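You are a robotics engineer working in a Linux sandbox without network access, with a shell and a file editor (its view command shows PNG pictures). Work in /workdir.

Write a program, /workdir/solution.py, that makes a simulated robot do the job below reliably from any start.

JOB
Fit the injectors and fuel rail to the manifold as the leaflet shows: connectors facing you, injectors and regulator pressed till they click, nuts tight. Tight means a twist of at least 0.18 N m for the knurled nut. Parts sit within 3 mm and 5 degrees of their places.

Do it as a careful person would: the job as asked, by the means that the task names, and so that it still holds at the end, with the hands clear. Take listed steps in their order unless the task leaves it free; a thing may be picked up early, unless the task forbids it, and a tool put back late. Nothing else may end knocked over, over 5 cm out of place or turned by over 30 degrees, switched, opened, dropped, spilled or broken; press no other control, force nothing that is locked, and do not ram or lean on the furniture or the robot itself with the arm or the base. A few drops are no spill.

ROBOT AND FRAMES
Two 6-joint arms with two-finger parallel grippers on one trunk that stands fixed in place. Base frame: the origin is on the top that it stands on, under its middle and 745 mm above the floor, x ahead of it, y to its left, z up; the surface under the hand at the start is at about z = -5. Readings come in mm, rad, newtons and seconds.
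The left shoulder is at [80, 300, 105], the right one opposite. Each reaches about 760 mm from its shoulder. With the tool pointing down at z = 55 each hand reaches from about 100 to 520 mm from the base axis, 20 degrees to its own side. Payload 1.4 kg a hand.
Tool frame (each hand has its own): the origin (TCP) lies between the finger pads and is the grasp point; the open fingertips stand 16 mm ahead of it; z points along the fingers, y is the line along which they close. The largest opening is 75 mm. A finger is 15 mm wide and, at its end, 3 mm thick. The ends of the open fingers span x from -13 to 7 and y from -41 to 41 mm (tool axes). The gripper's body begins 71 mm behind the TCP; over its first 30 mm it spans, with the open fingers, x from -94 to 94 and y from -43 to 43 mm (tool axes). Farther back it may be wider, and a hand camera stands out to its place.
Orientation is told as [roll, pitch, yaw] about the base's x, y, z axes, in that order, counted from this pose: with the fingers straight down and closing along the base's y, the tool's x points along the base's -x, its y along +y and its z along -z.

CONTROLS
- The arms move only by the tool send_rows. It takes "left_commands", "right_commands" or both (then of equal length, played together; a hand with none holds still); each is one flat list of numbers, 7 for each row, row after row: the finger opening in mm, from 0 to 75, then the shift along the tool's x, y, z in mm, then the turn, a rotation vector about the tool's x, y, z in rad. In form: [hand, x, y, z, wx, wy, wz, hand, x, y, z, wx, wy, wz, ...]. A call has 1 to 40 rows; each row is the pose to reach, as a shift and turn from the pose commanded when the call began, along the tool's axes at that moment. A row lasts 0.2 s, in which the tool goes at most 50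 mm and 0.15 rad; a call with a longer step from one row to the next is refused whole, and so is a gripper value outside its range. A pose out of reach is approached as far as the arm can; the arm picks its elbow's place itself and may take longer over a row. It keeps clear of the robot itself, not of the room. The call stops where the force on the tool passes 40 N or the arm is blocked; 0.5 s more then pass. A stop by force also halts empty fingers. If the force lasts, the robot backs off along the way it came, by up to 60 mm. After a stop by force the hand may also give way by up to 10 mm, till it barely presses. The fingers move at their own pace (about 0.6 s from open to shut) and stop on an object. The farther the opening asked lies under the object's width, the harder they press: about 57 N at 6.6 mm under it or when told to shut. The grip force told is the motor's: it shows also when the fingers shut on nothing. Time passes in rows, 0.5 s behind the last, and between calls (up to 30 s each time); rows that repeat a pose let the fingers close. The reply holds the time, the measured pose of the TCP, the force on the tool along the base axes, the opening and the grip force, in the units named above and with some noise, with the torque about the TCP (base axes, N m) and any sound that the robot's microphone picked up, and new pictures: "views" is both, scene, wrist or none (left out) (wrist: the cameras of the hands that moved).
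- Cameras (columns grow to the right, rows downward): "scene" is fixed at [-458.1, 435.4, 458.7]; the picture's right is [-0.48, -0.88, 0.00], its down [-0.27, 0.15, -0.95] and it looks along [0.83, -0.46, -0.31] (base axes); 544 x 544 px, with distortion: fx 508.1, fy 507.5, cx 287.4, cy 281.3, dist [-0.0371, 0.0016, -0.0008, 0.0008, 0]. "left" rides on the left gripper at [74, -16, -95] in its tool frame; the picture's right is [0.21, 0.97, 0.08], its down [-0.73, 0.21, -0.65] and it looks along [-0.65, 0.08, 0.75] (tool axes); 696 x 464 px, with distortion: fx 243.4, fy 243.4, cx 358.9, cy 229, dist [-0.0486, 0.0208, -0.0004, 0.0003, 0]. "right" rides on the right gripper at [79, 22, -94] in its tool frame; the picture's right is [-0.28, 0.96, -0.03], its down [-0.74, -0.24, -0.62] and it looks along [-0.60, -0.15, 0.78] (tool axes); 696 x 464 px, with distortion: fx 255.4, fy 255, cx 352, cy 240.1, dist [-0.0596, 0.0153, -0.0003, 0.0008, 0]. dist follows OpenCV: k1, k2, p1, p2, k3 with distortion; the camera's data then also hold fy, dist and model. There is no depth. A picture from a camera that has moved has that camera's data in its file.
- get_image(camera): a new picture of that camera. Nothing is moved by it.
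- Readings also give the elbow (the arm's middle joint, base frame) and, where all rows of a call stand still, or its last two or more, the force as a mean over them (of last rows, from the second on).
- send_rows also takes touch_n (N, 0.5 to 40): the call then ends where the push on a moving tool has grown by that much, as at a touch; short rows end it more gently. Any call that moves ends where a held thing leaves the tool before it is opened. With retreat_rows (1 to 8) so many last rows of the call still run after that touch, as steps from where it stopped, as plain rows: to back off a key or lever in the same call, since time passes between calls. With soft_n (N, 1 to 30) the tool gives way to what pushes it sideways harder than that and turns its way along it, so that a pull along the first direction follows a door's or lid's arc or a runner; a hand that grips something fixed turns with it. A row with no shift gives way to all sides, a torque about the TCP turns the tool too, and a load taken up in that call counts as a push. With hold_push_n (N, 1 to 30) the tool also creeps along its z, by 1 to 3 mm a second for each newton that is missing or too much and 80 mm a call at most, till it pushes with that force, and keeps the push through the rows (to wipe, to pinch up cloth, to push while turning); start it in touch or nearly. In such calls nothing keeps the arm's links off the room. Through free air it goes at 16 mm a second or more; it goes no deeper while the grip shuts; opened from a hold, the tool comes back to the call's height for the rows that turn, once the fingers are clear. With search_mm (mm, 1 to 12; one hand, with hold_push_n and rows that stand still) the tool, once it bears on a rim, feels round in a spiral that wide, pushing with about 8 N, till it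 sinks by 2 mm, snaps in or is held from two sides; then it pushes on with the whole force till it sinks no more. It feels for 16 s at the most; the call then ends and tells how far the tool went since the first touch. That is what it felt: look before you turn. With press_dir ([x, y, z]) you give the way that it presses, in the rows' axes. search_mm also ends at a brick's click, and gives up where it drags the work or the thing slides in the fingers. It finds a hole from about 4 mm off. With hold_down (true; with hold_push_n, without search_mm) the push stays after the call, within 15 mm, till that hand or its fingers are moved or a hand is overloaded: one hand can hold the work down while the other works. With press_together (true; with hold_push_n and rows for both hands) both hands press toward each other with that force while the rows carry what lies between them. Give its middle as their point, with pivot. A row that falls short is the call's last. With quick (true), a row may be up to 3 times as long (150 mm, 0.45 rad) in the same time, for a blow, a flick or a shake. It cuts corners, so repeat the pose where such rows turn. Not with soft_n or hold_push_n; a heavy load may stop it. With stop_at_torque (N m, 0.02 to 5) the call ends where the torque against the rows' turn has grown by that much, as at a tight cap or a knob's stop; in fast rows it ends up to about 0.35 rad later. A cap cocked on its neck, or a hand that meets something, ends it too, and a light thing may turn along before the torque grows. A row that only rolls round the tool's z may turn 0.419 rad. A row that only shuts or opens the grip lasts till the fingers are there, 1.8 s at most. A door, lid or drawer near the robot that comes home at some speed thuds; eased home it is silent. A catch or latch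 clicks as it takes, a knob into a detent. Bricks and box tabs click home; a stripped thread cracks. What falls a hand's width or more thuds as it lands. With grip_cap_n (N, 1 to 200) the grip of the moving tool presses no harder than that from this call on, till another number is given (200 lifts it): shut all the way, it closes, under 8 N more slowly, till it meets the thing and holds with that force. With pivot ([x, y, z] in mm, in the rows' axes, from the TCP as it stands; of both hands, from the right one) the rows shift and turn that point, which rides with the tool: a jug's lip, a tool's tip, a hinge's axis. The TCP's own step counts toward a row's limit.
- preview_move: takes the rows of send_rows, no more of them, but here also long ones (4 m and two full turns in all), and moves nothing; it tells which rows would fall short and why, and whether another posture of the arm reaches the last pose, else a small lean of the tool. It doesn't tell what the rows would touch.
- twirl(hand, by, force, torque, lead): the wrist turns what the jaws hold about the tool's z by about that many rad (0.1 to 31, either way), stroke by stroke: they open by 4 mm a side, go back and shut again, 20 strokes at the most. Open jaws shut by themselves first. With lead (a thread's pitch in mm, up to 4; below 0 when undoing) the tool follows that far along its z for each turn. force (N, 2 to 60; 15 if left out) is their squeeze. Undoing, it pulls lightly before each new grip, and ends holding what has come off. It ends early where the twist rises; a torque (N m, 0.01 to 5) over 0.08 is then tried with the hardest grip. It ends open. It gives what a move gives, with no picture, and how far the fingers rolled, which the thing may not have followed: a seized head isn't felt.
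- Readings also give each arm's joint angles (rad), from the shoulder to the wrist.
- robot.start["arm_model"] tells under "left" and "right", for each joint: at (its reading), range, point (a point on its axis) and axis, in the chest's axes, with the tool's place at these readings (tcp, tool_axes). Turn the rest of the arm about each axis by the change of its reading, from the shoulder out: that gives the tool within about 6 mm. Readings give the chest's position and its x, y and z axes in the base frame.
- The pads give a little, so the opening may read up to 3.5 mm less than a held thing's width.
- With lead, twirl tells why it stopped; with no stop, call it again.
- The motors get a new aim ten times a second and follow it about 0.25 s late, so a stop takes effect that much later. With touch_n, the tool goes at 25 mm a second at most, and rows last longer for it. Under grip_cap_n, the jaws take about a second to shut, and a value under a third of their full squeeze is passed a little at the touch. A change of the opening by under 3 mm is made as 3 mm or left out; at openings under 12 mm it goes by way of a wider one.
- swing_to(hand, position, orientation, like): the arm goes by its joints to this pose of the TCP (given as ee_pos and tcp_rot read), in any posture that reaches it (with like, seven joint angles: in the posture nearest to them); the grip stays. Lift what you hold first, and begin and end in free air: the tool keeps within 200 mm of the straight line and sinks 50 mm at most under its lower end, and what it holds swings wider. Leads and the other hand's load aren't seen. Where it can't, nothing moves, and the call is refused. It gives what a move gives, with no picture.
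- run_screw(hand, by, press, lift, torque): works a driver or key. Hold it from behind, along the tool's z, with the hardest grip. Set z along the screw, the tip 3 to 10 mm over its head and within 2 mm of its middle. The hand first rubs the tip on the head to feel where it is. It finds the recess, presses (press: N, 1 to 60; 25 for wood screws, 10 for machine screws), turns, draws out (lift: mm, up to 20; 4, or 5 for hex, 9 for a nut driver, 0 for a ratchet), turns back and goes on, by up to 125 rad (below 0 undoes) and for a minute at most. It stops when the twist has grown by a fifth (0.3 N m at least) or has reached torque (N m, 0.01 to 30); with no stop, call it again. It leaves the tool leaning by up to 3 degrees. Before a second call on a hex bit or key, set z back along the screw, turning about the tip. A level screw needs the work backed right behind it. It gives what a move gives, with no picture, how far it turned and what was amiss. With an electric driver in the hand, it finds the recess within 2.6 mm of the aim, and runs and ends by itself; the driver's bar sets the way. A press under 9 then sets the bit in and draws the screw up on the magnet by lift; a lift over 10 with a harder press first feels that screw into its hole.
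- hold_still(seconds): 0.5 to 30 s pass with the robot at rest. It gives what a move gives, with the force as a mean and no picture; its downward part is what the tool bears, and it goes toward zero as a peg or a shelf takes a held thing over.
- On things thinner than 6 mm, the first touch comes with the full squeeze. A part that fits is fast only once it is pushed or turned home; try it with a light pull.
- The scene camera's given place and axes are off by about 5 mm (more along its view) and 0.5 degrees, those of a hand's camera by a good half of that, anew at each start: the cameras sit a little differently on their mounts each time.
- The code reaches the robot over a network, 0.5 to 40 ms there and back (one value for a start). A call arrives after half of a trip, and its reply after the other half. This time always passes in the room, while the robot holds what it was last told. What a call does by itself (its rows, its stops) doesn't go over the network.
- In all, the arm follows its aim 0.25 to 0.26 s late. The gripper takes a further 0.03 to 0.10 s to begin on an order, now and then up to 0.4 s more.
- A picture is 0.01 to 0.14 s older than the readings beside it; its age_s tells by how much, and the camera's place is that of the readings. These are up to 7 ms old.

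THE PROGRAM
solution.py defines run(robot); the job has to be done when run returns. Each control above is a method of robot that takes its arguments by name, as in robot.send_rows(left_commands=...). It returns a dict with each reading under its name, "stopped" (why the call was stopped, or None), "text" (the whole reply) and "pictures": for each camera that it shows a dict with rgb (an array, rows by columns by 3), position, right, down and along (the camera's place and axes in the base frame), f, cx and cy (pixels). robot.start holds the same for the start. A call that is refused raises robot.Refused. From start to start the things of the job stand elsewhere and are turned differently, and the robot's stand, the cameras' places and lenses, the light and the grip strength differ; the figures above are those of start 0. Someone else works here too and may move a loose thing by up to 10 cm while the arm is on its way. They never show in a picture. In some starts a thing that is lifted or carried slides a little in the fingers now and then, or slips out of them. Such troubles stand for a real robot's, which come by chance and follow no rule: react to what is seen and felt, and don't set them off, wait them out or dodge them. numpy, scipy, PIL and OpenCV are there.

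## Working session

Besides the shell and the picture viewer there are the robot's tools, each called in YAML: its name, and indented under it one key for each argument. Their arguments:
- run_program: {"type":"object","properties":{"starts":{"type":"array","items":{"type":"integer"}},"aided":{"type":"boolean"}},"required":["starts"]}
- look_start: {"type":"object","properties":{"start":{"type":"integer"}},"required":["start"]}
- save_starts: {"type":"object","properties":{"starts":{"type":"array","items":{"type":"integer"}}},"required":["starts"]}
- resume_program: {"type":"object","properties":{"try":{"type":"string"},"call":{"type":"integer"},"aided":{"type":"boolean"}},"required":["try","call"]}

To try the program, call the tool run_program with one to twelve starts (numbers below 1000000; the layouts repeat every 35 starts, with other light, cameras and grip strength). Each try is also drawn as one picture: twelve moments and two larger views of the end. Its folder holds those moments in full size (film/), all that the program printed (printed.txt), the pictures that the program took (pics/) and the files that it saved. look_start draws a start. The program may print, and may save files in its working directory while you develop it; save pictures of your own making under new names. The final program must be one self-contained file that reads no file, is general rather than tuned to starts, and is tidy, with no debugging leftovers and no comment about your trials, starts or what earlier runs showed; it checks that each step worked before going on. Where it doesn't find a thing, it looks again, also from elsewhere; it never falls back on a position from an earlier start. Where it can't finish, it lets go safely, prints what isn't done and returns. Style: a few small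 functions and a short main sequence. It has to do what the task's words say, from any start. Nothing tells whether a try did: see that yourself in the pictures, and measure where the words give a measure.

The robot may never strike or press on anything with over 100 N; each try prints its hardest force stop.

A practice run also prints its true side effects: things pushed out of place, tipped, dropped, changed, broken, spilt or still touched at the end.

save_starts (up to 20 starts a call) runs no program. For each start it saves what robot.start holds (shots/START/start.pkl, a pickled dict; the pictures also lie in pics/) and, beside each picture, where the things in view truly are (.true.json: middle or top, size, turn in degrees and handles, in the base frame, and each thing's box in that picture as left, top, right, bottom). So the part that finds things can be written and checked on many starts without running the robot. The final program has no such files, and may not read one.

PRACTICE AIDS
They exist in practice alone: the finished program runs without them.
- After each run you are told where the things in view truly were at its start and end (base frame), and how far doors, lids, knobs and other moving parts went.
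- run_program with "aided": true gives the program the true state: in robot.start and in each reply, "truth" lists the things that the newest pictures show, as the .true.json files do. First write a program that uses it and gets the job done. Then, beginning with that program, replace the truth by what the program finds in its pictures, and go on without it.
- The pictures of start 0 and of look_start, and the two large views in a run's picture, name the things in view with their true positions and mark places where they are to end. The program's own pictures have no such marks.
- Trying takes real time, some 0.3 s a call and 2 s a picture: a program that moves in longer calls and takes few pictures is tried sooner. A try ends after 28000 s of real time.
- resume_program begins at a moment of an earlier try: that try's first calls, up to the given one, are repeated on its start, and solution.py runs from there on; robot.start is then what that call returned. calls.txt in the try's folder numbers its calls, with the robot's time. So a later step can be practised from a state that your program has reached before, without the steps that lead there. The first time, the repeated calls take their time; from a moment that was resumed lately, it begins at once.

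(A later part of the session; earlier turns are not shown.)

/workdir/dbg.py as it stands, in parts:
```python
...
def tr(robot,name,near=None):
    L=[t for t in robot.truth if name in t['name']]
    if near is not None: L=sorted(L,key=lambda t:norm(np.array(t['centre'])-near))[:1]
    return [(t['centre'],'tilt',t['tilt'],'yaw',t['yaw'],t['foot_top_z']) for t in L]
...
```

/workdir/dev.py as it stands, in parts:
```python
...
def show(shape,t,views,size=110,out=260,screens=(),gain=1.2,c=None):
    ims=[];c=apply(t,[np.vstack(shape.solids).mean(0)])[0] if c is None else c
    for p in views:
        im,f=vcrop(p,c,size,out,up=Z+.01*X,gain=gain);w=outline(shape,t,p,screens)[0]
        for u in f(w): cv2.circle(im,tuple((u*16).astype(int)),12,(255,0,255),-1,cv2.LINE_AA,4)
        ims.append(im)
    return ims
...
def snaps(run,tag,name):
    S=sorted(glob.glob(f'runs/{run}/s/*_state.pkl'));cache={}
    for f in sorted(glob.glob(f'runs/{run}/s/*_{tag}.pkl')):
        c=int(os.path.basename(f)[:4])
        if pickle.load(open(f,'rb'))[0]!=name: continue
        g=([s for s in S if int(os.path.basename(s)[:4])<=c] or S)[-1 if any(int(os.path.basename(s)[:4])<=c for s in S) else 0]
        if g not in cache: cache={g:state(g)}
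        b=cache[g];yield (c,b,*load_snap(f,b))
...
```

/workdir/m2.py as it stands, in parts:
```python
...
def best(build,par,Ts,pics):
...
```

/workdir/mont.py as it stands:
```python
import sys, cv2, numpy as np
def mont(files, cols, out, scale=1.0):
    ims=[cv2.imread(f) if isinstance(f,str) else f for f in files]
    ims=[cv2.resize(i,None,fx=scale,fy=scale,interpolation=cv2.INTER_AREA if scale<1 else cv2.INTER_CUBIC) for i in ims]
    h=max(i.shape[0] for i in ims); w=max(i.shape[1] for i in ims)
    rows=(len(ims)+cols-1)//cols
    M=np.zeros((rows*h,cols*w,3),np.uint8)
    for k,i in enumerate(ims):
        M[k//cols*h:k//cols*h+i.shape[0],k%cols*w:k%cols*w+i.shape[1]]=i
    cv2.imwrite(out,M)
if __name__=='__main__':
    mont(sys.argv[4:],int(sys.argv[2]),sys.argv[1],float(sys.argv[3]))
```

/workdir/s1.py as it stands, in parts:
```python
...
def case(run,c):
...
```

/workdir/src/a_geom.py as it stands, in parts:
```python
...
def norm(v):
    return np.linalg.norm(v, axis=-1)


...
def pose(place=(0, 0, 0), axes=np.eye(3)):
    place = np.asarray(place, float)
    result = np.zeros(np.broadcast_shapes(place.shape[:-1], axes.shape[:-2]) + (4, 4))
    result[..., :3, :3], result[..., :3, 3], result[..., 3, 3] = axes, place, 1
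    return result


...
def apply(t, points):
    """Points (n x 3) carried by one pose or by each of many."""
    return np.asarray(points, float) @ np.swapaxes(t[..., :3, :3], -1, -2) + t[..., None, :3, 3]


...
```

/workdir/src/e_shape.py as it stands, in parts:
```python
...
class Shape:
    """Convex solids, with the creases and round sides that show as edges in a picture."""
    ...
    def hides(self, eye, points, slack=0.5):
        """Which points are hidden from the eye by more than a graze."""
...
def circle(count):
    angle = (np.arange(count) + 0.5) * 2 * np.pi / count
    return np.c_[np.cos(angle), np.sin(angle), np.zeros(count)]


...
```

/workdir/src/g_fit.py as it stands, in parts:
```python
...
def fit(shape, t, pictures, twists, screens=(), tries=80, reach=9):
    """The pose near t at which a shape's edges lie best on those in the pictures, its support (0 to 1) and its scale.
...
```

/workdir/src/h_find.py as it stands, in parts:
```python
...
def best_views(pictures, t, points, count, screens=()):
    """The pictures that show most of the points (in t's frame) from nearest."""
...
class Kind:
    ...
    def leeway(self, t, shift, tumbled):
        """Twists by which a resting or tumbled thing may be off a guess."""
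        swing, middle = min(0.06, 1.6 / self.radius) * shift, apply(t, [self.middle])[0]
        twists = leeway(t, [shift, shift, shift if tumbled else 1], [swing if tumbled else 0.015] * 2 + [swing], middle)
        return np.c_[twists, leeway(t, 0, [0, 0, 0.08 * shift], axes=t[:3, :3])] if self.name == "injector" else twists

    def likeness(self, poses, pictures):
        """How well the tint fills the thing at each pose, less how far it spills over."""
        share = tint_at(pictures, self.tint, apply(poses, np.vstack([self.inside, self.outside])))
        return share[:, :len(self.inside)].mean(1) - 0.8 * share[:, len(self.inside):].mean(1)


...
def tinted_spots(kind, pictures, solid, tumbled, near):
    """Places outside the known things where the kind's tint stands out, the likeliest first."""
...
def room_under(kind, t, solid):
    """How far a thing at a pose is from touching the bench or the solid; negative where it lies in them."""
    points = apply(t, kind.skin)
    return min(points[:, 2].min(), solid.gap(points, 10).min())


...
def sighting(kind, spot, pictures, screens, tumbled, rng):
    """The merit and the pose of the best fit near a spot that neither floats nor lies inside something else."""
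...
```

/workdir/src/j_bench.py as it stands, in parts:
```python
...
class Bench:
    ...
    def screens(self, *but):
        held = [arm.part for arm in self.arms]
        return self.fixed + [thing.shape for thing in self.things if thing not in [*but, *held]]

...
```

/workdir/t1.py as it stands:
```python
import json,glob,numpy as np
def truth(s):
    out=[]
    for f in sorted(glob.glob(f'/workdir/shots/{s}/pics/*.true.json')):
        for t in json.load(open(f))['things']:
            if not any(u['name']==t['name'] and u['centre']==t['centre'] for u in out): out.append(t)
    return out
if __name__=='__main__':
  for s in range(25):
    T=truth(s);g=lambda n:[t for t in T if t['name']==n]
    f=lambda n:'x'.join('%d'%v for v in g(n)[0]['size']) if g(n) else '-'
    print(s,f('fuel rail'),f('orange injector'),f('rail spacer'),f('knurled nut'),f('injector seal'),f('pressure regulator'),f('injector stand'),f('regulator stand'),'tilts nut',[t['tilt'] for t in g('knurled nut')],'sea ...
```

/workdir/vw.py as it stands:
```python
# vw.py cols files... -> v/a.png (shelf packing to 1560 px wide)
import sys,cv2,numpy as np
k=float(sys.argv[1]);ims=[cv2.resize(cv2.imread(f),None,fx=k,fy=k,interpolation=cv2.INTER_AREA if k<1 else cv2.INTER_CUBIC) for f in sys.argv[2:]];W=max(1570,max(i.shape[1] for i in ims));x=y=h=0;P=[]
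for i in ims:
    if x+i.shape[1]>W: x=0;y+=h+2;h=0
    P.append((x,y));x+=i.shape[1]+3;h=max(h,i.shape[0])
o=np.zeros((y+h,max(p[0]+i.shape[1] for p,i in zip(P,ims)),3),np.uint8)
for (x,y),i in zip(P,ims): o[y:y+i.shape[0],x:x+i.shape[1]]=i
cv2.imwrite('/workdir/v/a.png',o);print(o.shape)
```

View /workdir/v/a.png

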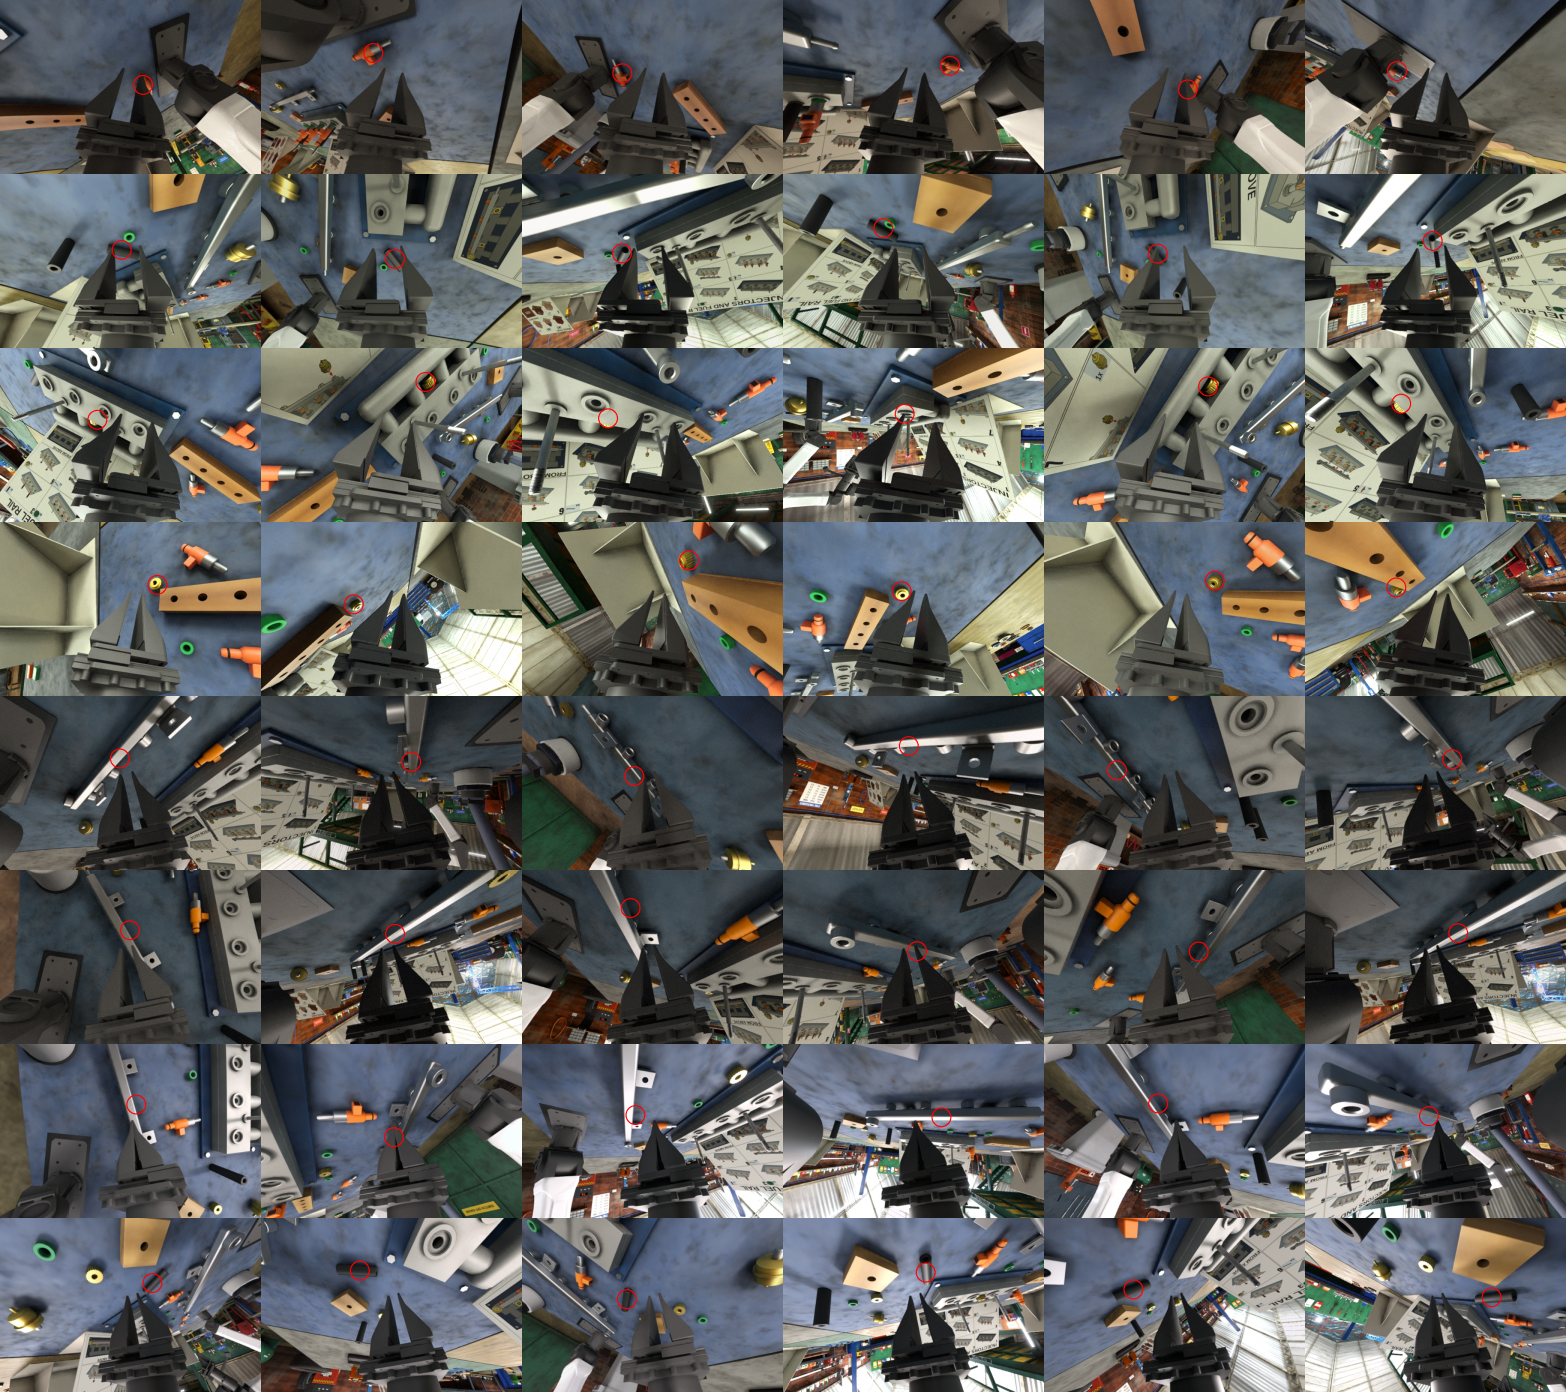

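```bash
cd /workdir && cat > s3.py <<'EOF'
from s1 import *
rows=[]
for a in sys.argv[1:]:
    r,c=a.split(':');b,th,near,P,tr=case('034_start'+r if '_' not in r else r,int(c));k=th.kind;scr=b.screens();sol=sum(scr,Shape());c=tr[0]+[0,0,5];best=(0,None)
    for tumbled in (False,True):
        S=np.array(tinted_spots(k,P,sol,tumbled,near)).reshape(-1,3);d=norm(S-c)
        if not len(S): print(a,tumbled,'no spots');continue
        i=np.argmax(d<22) if d.min()<22 else d.argmin();V=best_views(P,pose(S[i]),12*circle(4),7,scr)
        w,t=sighting(k,S[i],V,scr,tumbled,np.random.default_rng(0))
        print(a,k.name,tumbled,'spots',len(S),'rank',i,S[i],'views',len(V),'worth %.2f'%w,'' if t is None else ('like %.2f'%k.likeness(t[None],V)[0],'room %.1f'%room_under(k,t,sol),[round(fit(k.shape,t,[v],k.leeway(t,2.5,tumbled),scr,24,6)[1],2) for v in V]))
        if w>best[0]: best=w,t,V
    if best[0]: ims=show(k.shape,best[1],best[2][:6],130,220,scr);ims+=[ims[0]*0]*(6-len(ims));rows.append(np.hstack(ims))
if rows: cv2.imwrite('v/a.png',np.vstack(rows))
EOF
python3 s3.py 1:629 5:307 5:649 8:478 8:666
```

```text
1:629 injector False spots 2 rank 0 [152.18 308.79   9.67] views 4 worth 0.26 ('like 0.55', 'room -0.4', [np.float64(0.1), np.float64(0.1), np.float64(0.13), np.float64(0.44)])
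1:629 injector True spots 54 rank 0 [140.18 308.79  16.  ] views 5 worth 0.00 
5:307 spacer False spots 39 rank 20 [ 395.46 -168.49   34.33] views 5 worth 0.00 
5:307 spacer True spots 299 rank 112 [ 399.46 -172.49   16.  ] views 5 worth 0.88 ('like 0.46', 'room -0.4', [np.float64(0.53), np.float64(0.52), np.float64(0.5), np.float64(0.58), np.float64(0.65)])
5:649 nut False spots 6 rank 0 [560.46 455.3   11.67] views 6 worth 0.58 ('like 0.78', 'room -0.4', [np.float64(0.5), np.float64(0.56), np.float64(0.57), np.float64(0.42), np.float64(0.62), np.float64(0.66)])
5:649 nut True spots 158 rank 16 [560.46 455.3   16.  ] views 6 worth 0.64 ('like 0.77', 'room 0.9', [np.float64(0.5), np.float64(0.57), np.float64(0.58), np.float64(0.36), np.float64(0.65), np.float64(0.69)])
8:478 spacer False spots 36 rank 24 [ 354.74 -259.72   33.33] views 6 worth 0.00 
8:478 spacer True spots 298 rank 131 [ 338.74 -251.72   16.  ] views 6 worth 0.69 ('like 0.56', 'room -0.4', [np.float64(0.47), np.float64(0.65), np.float64(0.56), np.float64(0.59), np.float64(0.57), np.float64(0.49)])
8:666 nut False spots 9 rank 1 [307.95  83.44  11.33] views 2 worth 0.00 
8:666 nut True spots 104 rank 98 [391.95  87.44 114.  ] views 4 worth 0.00 
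```

View /workdir/v/a.png

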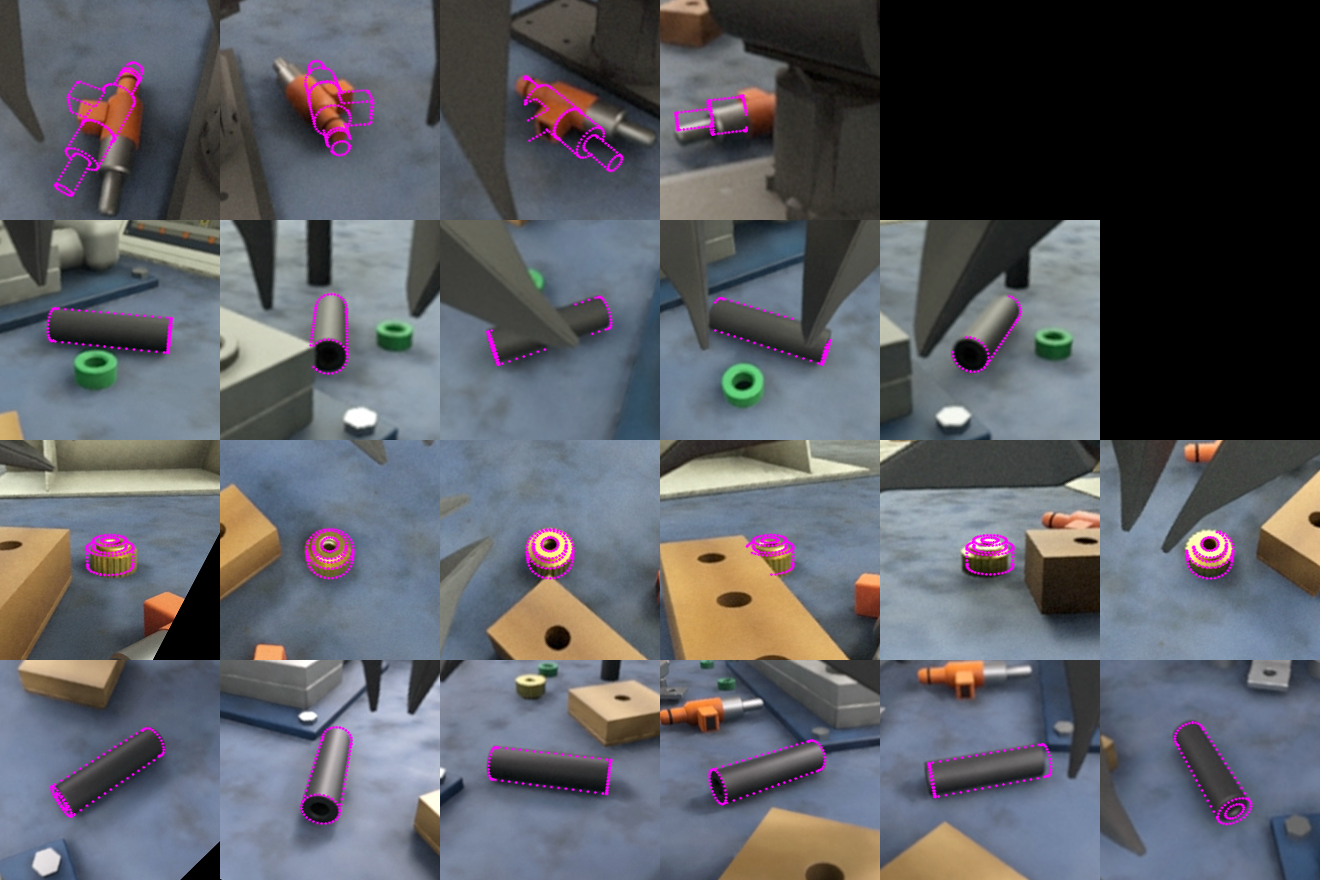

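```bash
cd /workdir && A=790 N=36 W=190 ./lg 034_start1 'MISHAP|!!|plan|feel|sight|inspect|grip|press' | sed -E 's/\[\(\[.*//'; echo; A=660 N=34 W=190 ./lg 034_start12 'MISHAP|!!|plan|feel|sight|inspect|grip|press' | sed -E 's/\[\(\[.*//'
```

```text
791 1384 grip injector width 11.2 of 12.5 43.3 off [0.6 -0.44 0.22]
802 1405 sight injector 0.30 2 [0.29 -0.73 -0.52 0.89 0.19 -0.21]
806 1410 feel [-0.3 0.92 1.42] -> [2.27 -3.97 3.87] seen [2.27 -3.97 3.87] [0.6 -0.5 0.7] 
811 1412 sight injector 0.32 2 [0.08 0.61 -0.41 -0.38 0.26 0.2 ]
814 1416 feel [0.18 -0. 3.73] -> [0.17 -1.23 1.06] seen [0.17 -1.23 1.06] [-1.1 1.6 1.3] 
818 1417 sight injector 0.32 2 [0.24 -0.22 -1.45 -0.27 0.83 0.11]
822 1422 feel [0.13 1.35 2.72] -> [0.95 -0.27 0.8 ] seen [0.95 -0.27 0.8 ] [-0.6 0.5 1.3] 
828 1425 sight injector 0.31 2 [-0.64 0.13 -0.56 -0.01 -0.03 0.09]
832 1431 feel [-0.38 2.64 2.64] -> [0.19 0.27 -1.33] seen [0.19 0.27 -1.33] [-0.2 0.9 1.1] 
840 1436 sight injector 0.32 2 [0.26 -0.45 -0.52 -0.54 1.01 -0.29]
844 1441 feel [0.92 1.97 3.63] -> [2.44 -1.64 3.25] seen [2.44 -1.64 3.25] [0 1 1.2] 
849 1443 sight injector 0.35 1 [-0.01 0.34 -1.2 -0.35 0.99 0.27]
853 1448 feel [-1.93 -1.22 4.54] -> [1.44 -2.29 2.68] seen [1.44 -2.29 2.68] [-0.1 1.5 1.9] 
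857 1450 sight injector 0.33 2 [-0.42 0.93 -2.31 -0.42 1.59 0.35]
861 1455 feel [-0.38 -0.26 3.53] -> [1.2 -0.55 0.77] seen [1.2 -0.55 0.77] [-1 1.7 1.7] 
866 1457 sight injector 0.35 1 [-0.16 -0.74 -1.52 -0.16 0.86 -0.04]
868 1461 feel [-0.06 1.21 3.1 ] -> [1.1 0.35 1.19] seen [1.1 0.35 1.19] [0 1.2 0.3] 
876 1466 sight injector 0.24 2 [0.29 0.24 -0.74 0.96 0.21 -0.48]
880 1471 feel [0.44 0.78 2.83] -> [1.86 -1.08 2.37] seen [1.86 -1.08 2.37] [-1.1 1.2 1.1] 
885 1473 sight injector 0.26 2 [0.71 0.25 -1.38 -1.2 0.38 0.87]
888 1478 feel [-1.14 0.55 2.95] -> [0.41 -1.64 1.78] seen [0.41 -1.64 1.78] [0.8 1.2 0.9] 
893 1480 sight injector 0.29 2 [0.23 -0.21 -0.75 -0.42 0.69 -0.63]
897 1484 feel [0.54 -0.31 2.23] -> [2.43 -2.31 2.2 ] seen [2.43 -2.31 2.2 ] [-0.4 0.5 1.9] 
901 1486 sight injector 0.29 2 [-0. 0.07 -0.19 -0.15 -0.04 0.12]
903 1489 feel [-0.79 -0.93 3. ] -> [0.97 -3.02 1.52] seen [0.97 -3.02 1.52] [0.4 0.5 -0.1] 
904 1490 MISHAP the injector doesnt go in [set_in feel_in] 

666 1034 grip injector width 10.7 of 12.2 43.2 off [0.47 -0.24 0.63]
678 1057 sight injector 0.54 1 [-1.29 0.03 -0.48 0.08 -2.22 -0.04]
682 1062 feel [1.93 0.2 4.25] -> [4.06 1.66 0.91] seen [4.06 1.66 0.91] [0.1 -0.1 0.8] 
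686 1064 sight injector 0.49 1 [0.34 0.27 0.96 -0.68 1.21 0.09]
692 1070 sight injector 0.52 1 [-2.34 0.42 -2.33 0.18 -2.91 0.07]
692 1070 feel [0.33 0.81 4.59] -> [0.61 0.06 -3.95] seen [0.11 -3. -4.07] [0.2 -0.2 0.1] 
698 1073 sight injector 0.50 1 [1.22 -0.75 1.12 0.04 0.98 0.22]
700 1076 feel [0.07 0.6 4.26] -> [0.74 0.51 -0.32] seen [0.74 0.51 -0.32] [-1.3 -1.6 1.4] 
704 1078 sight injector 0.49 1 [1.13 0.24 1.14 -0.34 1.99 -0.15]
710 1084 sight injector 0.53 1 [-2.47 0.3 -2.39 0.34 -3.15 -0.17]
710 1084 feel [-0.13 0.3 4.48] -> [1.09 0.06 -4.01] seen [0.21 -3. -4.3 ] [-0.3 -0.3 1.3] 
718 1089 sight injector 0.51 1 [1.68 -0.28 1.83 -0.3 2.55 0.19]
721 1094 feel [-0.57 1.63 4.16] -> [1.24 0.45 -0.99] seen [1.24 0.45 -0.99] [-1.1 -1.4 2.8] 
725 1096 sight injector 0.51 1 [-0.84 -0.17 -0.67 0.46 -1.62 0.43]
729 1100 feel [-1.72 1.46 2.33] -> [0.88 1.98 0.27] seen [0.88 1.98 0.27] [-1.4 -1.5 2] 
734 1103 sight injector 0.49 1 [-0.92 0.32 -1.35 -0.06 0.28 -0.62]
737 1107 feel [-0.07 1.48 3.07] -> [1.03 1.13 0.37] seen [1.03 1.13 0.37] [-1.4 -1.3 2.6] 
741 1108 sight injector 0.52 1 [0.89 -0.44 1.66 -0.06 0.82 0.01]
745 1113 feel [0.53 -0.19 3.95] -> [1.6 -0.63 -1.21] seen [1.6 -0.63 -1.21] [-1.1 -1.3 2.8] 
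752 1121 sight injector 0.47 1 [-1.17 0.82 -1.8 -0.11 -2.19 0.39]
756 1127 feel [-0.09 -1.52 2.22] -> [2.73 0.6 0.4 ] seen [2.73 0.6 0.4 ] [-0.8 -1.5 1.9] 
761 1129 sight injector 0.48 1 [-0.53 0.1 0.17 -0.28 0.2 -0.08]
765 1134 feel [0.45 2.46 4.45] -> [2.46 2.71 -0.09] seen [2.46 2.71 -0.09] [-1.8 -0.7 2.1] 
769 1135 sight injector 0.48 1 [-0.43 -0.58 -0.86 0.08 -0.72 0.15]
773 1140 feel [-0.81 0.39 1.5 ] -> [-0.06 1.45 -0.84] seen [-0.06 1.45 -0.84] [-0.6 -2.5 1.9] 
777 1142 sight injector 0.47 1 [0.09 0.35 0.63 -0.07 0.91 -0.13]
782 1146 sight injector 0.48 1 [-0.45 -0.1 -1.31 -0.21 -1.26 0.01]
782 1146 feel [-1.79 1.12 3.05] -> [0.25 0.48 -1.35] seen [0.01 -0.17 -1.4 ] [-0.4 -1.9 1.4] 
783 1147 MISHAP the injector doesnt go in [set_in feel_in] 
796 1170 plan injector [448.47 269.03 9.42] direct 2.03 left hold 0 pitch 53 [392.74 -157.33 33.75]
806 1184 grip injector width 11.1 of 12.2 37.6 off [0.3 0.16 -0.19]
817 1203 sight injector 0.47 1 [-1.99 1.38 -0.24 -0.9 0.03 0.65]
823 1208 sight injector 0.45 1 [1.04 -1.13 0.99 -0.06 -0.08 0.08]
823 1208 feel [-1.19 0.98 2.09] -> [0.12 -0.1 -3.42] seen [0.81 0.84 -3.27] [-0.2 -2.6 0.2] 
```

```bash
cd /workdir && python3 vw.py 1.5 runs/034_start12/s/0{704,710}_sight.jpg runs/034_start1/s/0{802,857}_sight.jpg; A=640 N=3 ./lg 034_start12 'plan|travel';  A=780 N=5 ./lg 034_start1 'plan|travel'
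```

```text
(782, 1563, 3)
649 1006 travel right 1 [0.48 0.55 1.1 1.31 1.67 -0.2 ]
652 1009 travel left 2 [0.93 0.01 2.12 0.11 1.41 -1.47]
654 1014 plan injector [277.71 95.01 10.32] direct 1.19 right hold 0 pitch 45 [392.74 -157.33 33.75]
780 1346 travel left 2 [0.02 -0.32 2.29 1.28 1.21 -1.49]
782 1352 plan injector [264.47 220.93 11.26] direct 3.45 left hold 0 pitch -90 [390.88 -147.46 34.49]
783 1376 travel left 2 [0.44 0.12 1.98 1.07 1.53 -0.4 ]
793 1386 travel left 3 [1.09 0.41 2.08 -0.91 2.07 0. ]
798 1401 travel right 1 [-0.12 0.25 1.84 1.45 0.79 0.77]
```

View /workdir/v/a.png

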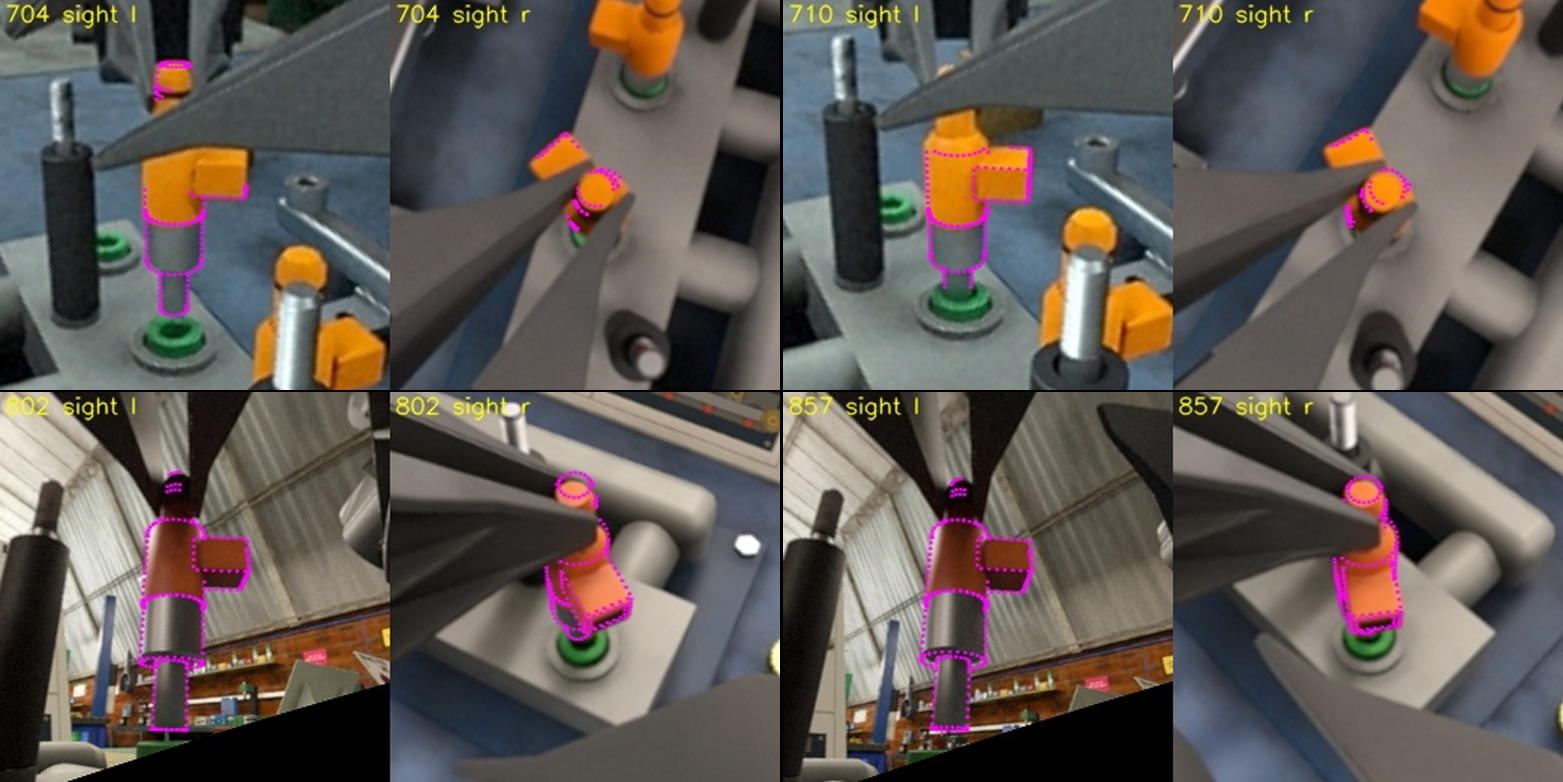

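```bash
cd /workdir && A=250 N=8 ./lg 034_start10 'refit|register|inspect|MISH'; A=366 N=3 ./lg 034_start2 'refit|plan';  A=560 N=12 ./lg 034_start2 'refit|plan|grip|MISH|inspect'; python3 vw.py 1.3 runs/034_start10/s/0254_refit.jpg runs/034_start2/s/0{371,567}_refit.jpg
```

```text
254 430 register right 0.45 [0.86 0.11 -0.71 0.83 -0.74 4.18]
254 430 register left 0.36 [-1.22 1.28 1.8 -0.27 4.85 -0.97]
254 430 refit seal 0.35 0.25 [0.38 1.37 -2.35 0.9 0.19 0.02]
254 430 MISHAP the seal is not where it was put [inspect] [([420 -106 47] tilt 0 yaw 87 [41 52])]
278 486 register right 0.40 [0.49 -0.44 -0.6 1.65 0.38 1.89]
291 503 register right 0.39 [0.23 0.4 -1.53 -0.94 2.69 2.94]
291 503 register left 0.45 [-2.42 0.86 -0.24 -0.93 4.49 0.97]
291 503 refit seal 0.67 1.12 [0.22 0.02 -1.08 -0.51 0.39 0.04]
371 579 refit injector 0.48 1.08 [1.22 -0.47 1.13 -119.62 -14.97 -0.5 ]
371 579 plan injector [466.85 10.83 16.37] relay 4.23 left hold 1 pitch 82 [268.47 102. 10.24]
375 587 refit injector 0.52 1.31 [1.46 1.16 0.01 2.5 1.49 -0.29]
562 867 refit injector 0.55 1.38 [-0.08 -0.05 -0.13 0.18 0.08 -0.4 ]
562 867 inspect injector aside 0.1 height -0.1 tilt 0.2 yaw -0.4 True [([376 -149 76] tilt 0 yaw -84 [31 122])]
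562 867 plan injector [392.22 -17.27 16.75] direct 9.02 left hold 0 pitch -90 [390.34 -225.21 34.4 ]
567 877 refit injector 0.44 1.13 [0.52 0.56 -0.14 118.72 16.06 0.26]
567 877 MISHAP the injector has shifted [set_in bring take] [([382 -10 14] tilt 90 yaw 98 [0 28])]
567 877 plan injector [213.73 118.79 10.99] direct 1.46 right hold 0 pitch 53 [390.34 -225.21 34.4 ]
572 887 refit injector 0.54 1.35 [-0.6 0.65 -0.46 0. 0.26 -0.02]
583 897 grip injector width 11 of 12.4 43.2 off [-0.67 1.18 0.38]
622 951 refit injector 0.52 1.30 [-0.54 -0.72 -0.5 -0.03 0.92 1.55]
622 951 inspect injector aside 0.1 height 5.3 tilt 0.2 yaw 46.7 False [([388 -232 82] tilt 1 yaw -37 [36 128])]
645 988 refit injector 0.58 1.46 [-0.32 -0.06 -0.12 -0.14 0.22 0.2 ]
645 988 inspect injector aside 0.3 height -0.1 tilt 0.3 yaw 0.2 True [([385 -227 76] tilt 0 yaw -84 [31 122])]
(338, 1358, 3)
```

View /workdir/v/a.png

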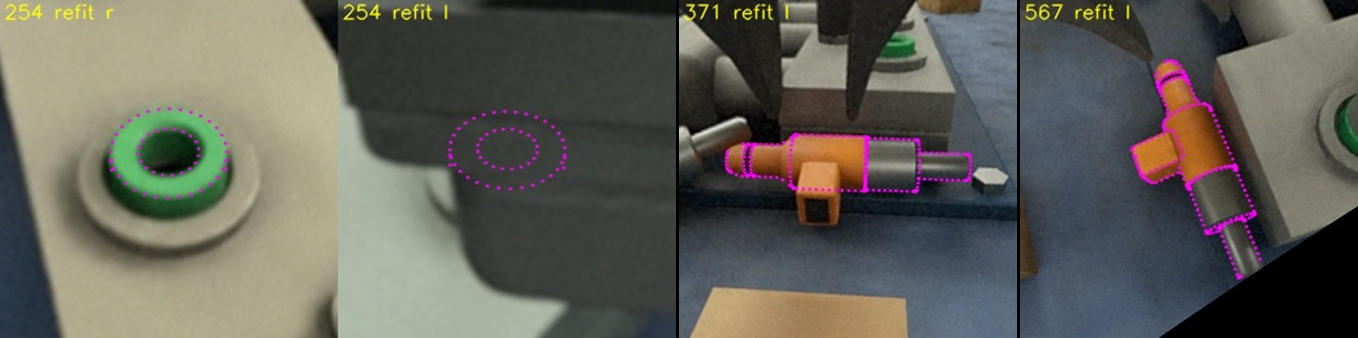

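```bash
cd /workdir && N=40 W=400 ./lg 034_start2 '^[0-9]+ [0-9]+ +(nut|injector|regulator|spacer|stock)'; cat d4.py
```

```text
72 92 injector stand [368. 132. 16.] 1.17
72 92 regulator stand [336. -488. 12.] 1.14
72 92 injector [472. 16. 10.67] 1.07
72 92 injector [452. 136. 10.67] 1.29
72 92 injector [176. -12. 10.67] 1.11
72 92 regulator [196. -504. 20.] 1.34
72 92 nut [432. 244. 11.33] 1.13
72 92 nut [192. 212. 11.33] 1.04
72 92 spacer [296. -260. 32.67] 1.16
72 92 spacer [448. -488. 32.67] 1.39
72 92 injector [388. 4. 10.67] 1.10
72 92 stock rail[199. -251. 22.] seal[256. 133. 5.] seal[323. -190. 5.] seal[277. 97. 5.] seal[454. -427. 5.] injector stand[364. 149. 14.] regulator stand[336. -489. 10.] injector[467. 11. 16.] injector[446. 111. 10.] injector[186. -16. 11.] regulator[190. -506. 21.] nut[433. 246. 10.] nut[192. 210. 10.] spacer[295. -261. 32.] spacer[449. -489. 33.] injector[390. -11. 18.]
from dev import *
from t1 import truth
import dev
def bench_from(src):
    if src.startswith('sv'):
        s=int(src[2:]);arms,P,M,sc,kw=setup(s);b=fake_bench(s)
    else:
        s=int(src.split('start')[1]);st,arms,P,kw=load_log('runs/'+src);b=state(sorted(glob.glob(f'runs/{src}/s/*_state.pkl'))[0])
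    b.things=[];return s,b,P
if __name__=='__main__':
  for src in sys.argv[1:]:
    s,b,P=bench_from(src);L=[];dev.log=lambda *a:L.append(a);t0=time.time();b.take_stock(P);dt=time.time()-t0
    W,_=to_truth(b,s%35);T=truth(s%35);out=[]
    for th in b.things:
        c=apply(W@th.pose,[(th.kind.skin.min(0)+th.kind.skin.max(0))/2])[0];n=dict(injector='orange',rail='fuel',regulator='pressure').get(th.kind.name,th.kind.name)
        d=min([norm(t['centre']-c) for t in T if n in t['name']],default=999)
        if d>7: out.append(f'{th.kind.name}{c.round()} off {d:.0f}')
    miss=[k.name for k in b.kinds.values() if sum(t.kind is k for t in b.things)<k.count]
    print(src,'%.0fs'%dt,'missing',miss,out,'low',[(a[1],a[2].tolist(),a[3]) for a in L if a[0]!='stock' and float(a[3])<.85],flush=True)
```

```bash
cd /workdir && cat > s4.py <<'EOF'
from dev import *
rows=[]
for c,b,k,t,P in snaps('034_start2','refit','injector'):
    if c in(371,567):
        th=min(b.things,key=lambda x:norm(x.middle-[390,-11,18]));scr=b.screens(th)
        print(c,t[:3,0],th.pose[:3,0],apply(t,[[-20,0,52]]),[ (i,s.hides(P[0].eye,apply(t,[[-23,0,52]]))[0]) for i,s in enumerate(scr) if s.hides(P[0].eye,apply(t,[[-23,0,52]]))[0]],room_under(k,t,sum(scr,Shape())))
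        rows+=show(k.shape,t,P,130,300,[])
cv2.imwrite('v/a.png',np.hstack(rows))
EOF
python3 s4.py; python3 -c "
from t1 import truth
for t in truth(2):
    if 'orange' in t['name']: print(t)" | cut -c1-400 | tail -4
```

```text
371 [-0.08  0.68  0.73] [-0.08  0.68  0.73] [[389.63 -29.38   4.44]] [(0, np.True_)] -4.395612773155747
567 [ 0.14 -0.97  0.22] [ 0.14 -0.97  0.22] [[385.53   5.15  14.36]] [] -1.08946398847554
{'name': 'orange injector', 'centre': [382.0, -10.0, 14.0], 'size': [21.0, 35.0, 92.0], 'yaw': 98.0, 'tilt': 90, 'foot_top_z': [0.0, 28.0], 'box': [-22, -9, 9, 62]}
{'name': 'orange injector', 'centre': [181.0, -7.0, 7.0], 'size': [21.0, 35.0, 92.0], 'yaw': 63.0, 'tilt': 90, 'foot_top_z': [-5.0, 19.0]}
{'name': 'orange injector', 'centre': [444.0, 99.0, 7.0], 'size': [21.0, 35.0, 92.0], 'yaw': 171.0, 'tilt': 90, 'foot_top_z': [-5.0, 19.0], 'box': [83, 89, 192, 145]}
{'name': 'orange injector', 'centre': [465.0, 1.0, 18.0], 'size': [21.0, 35.0, 92.0], 'yaw': -71.0, 'tilt': 105, 'foot_top_z': [-12.0, 48.0], 'box': [-23, 50, 97, 146]}
```

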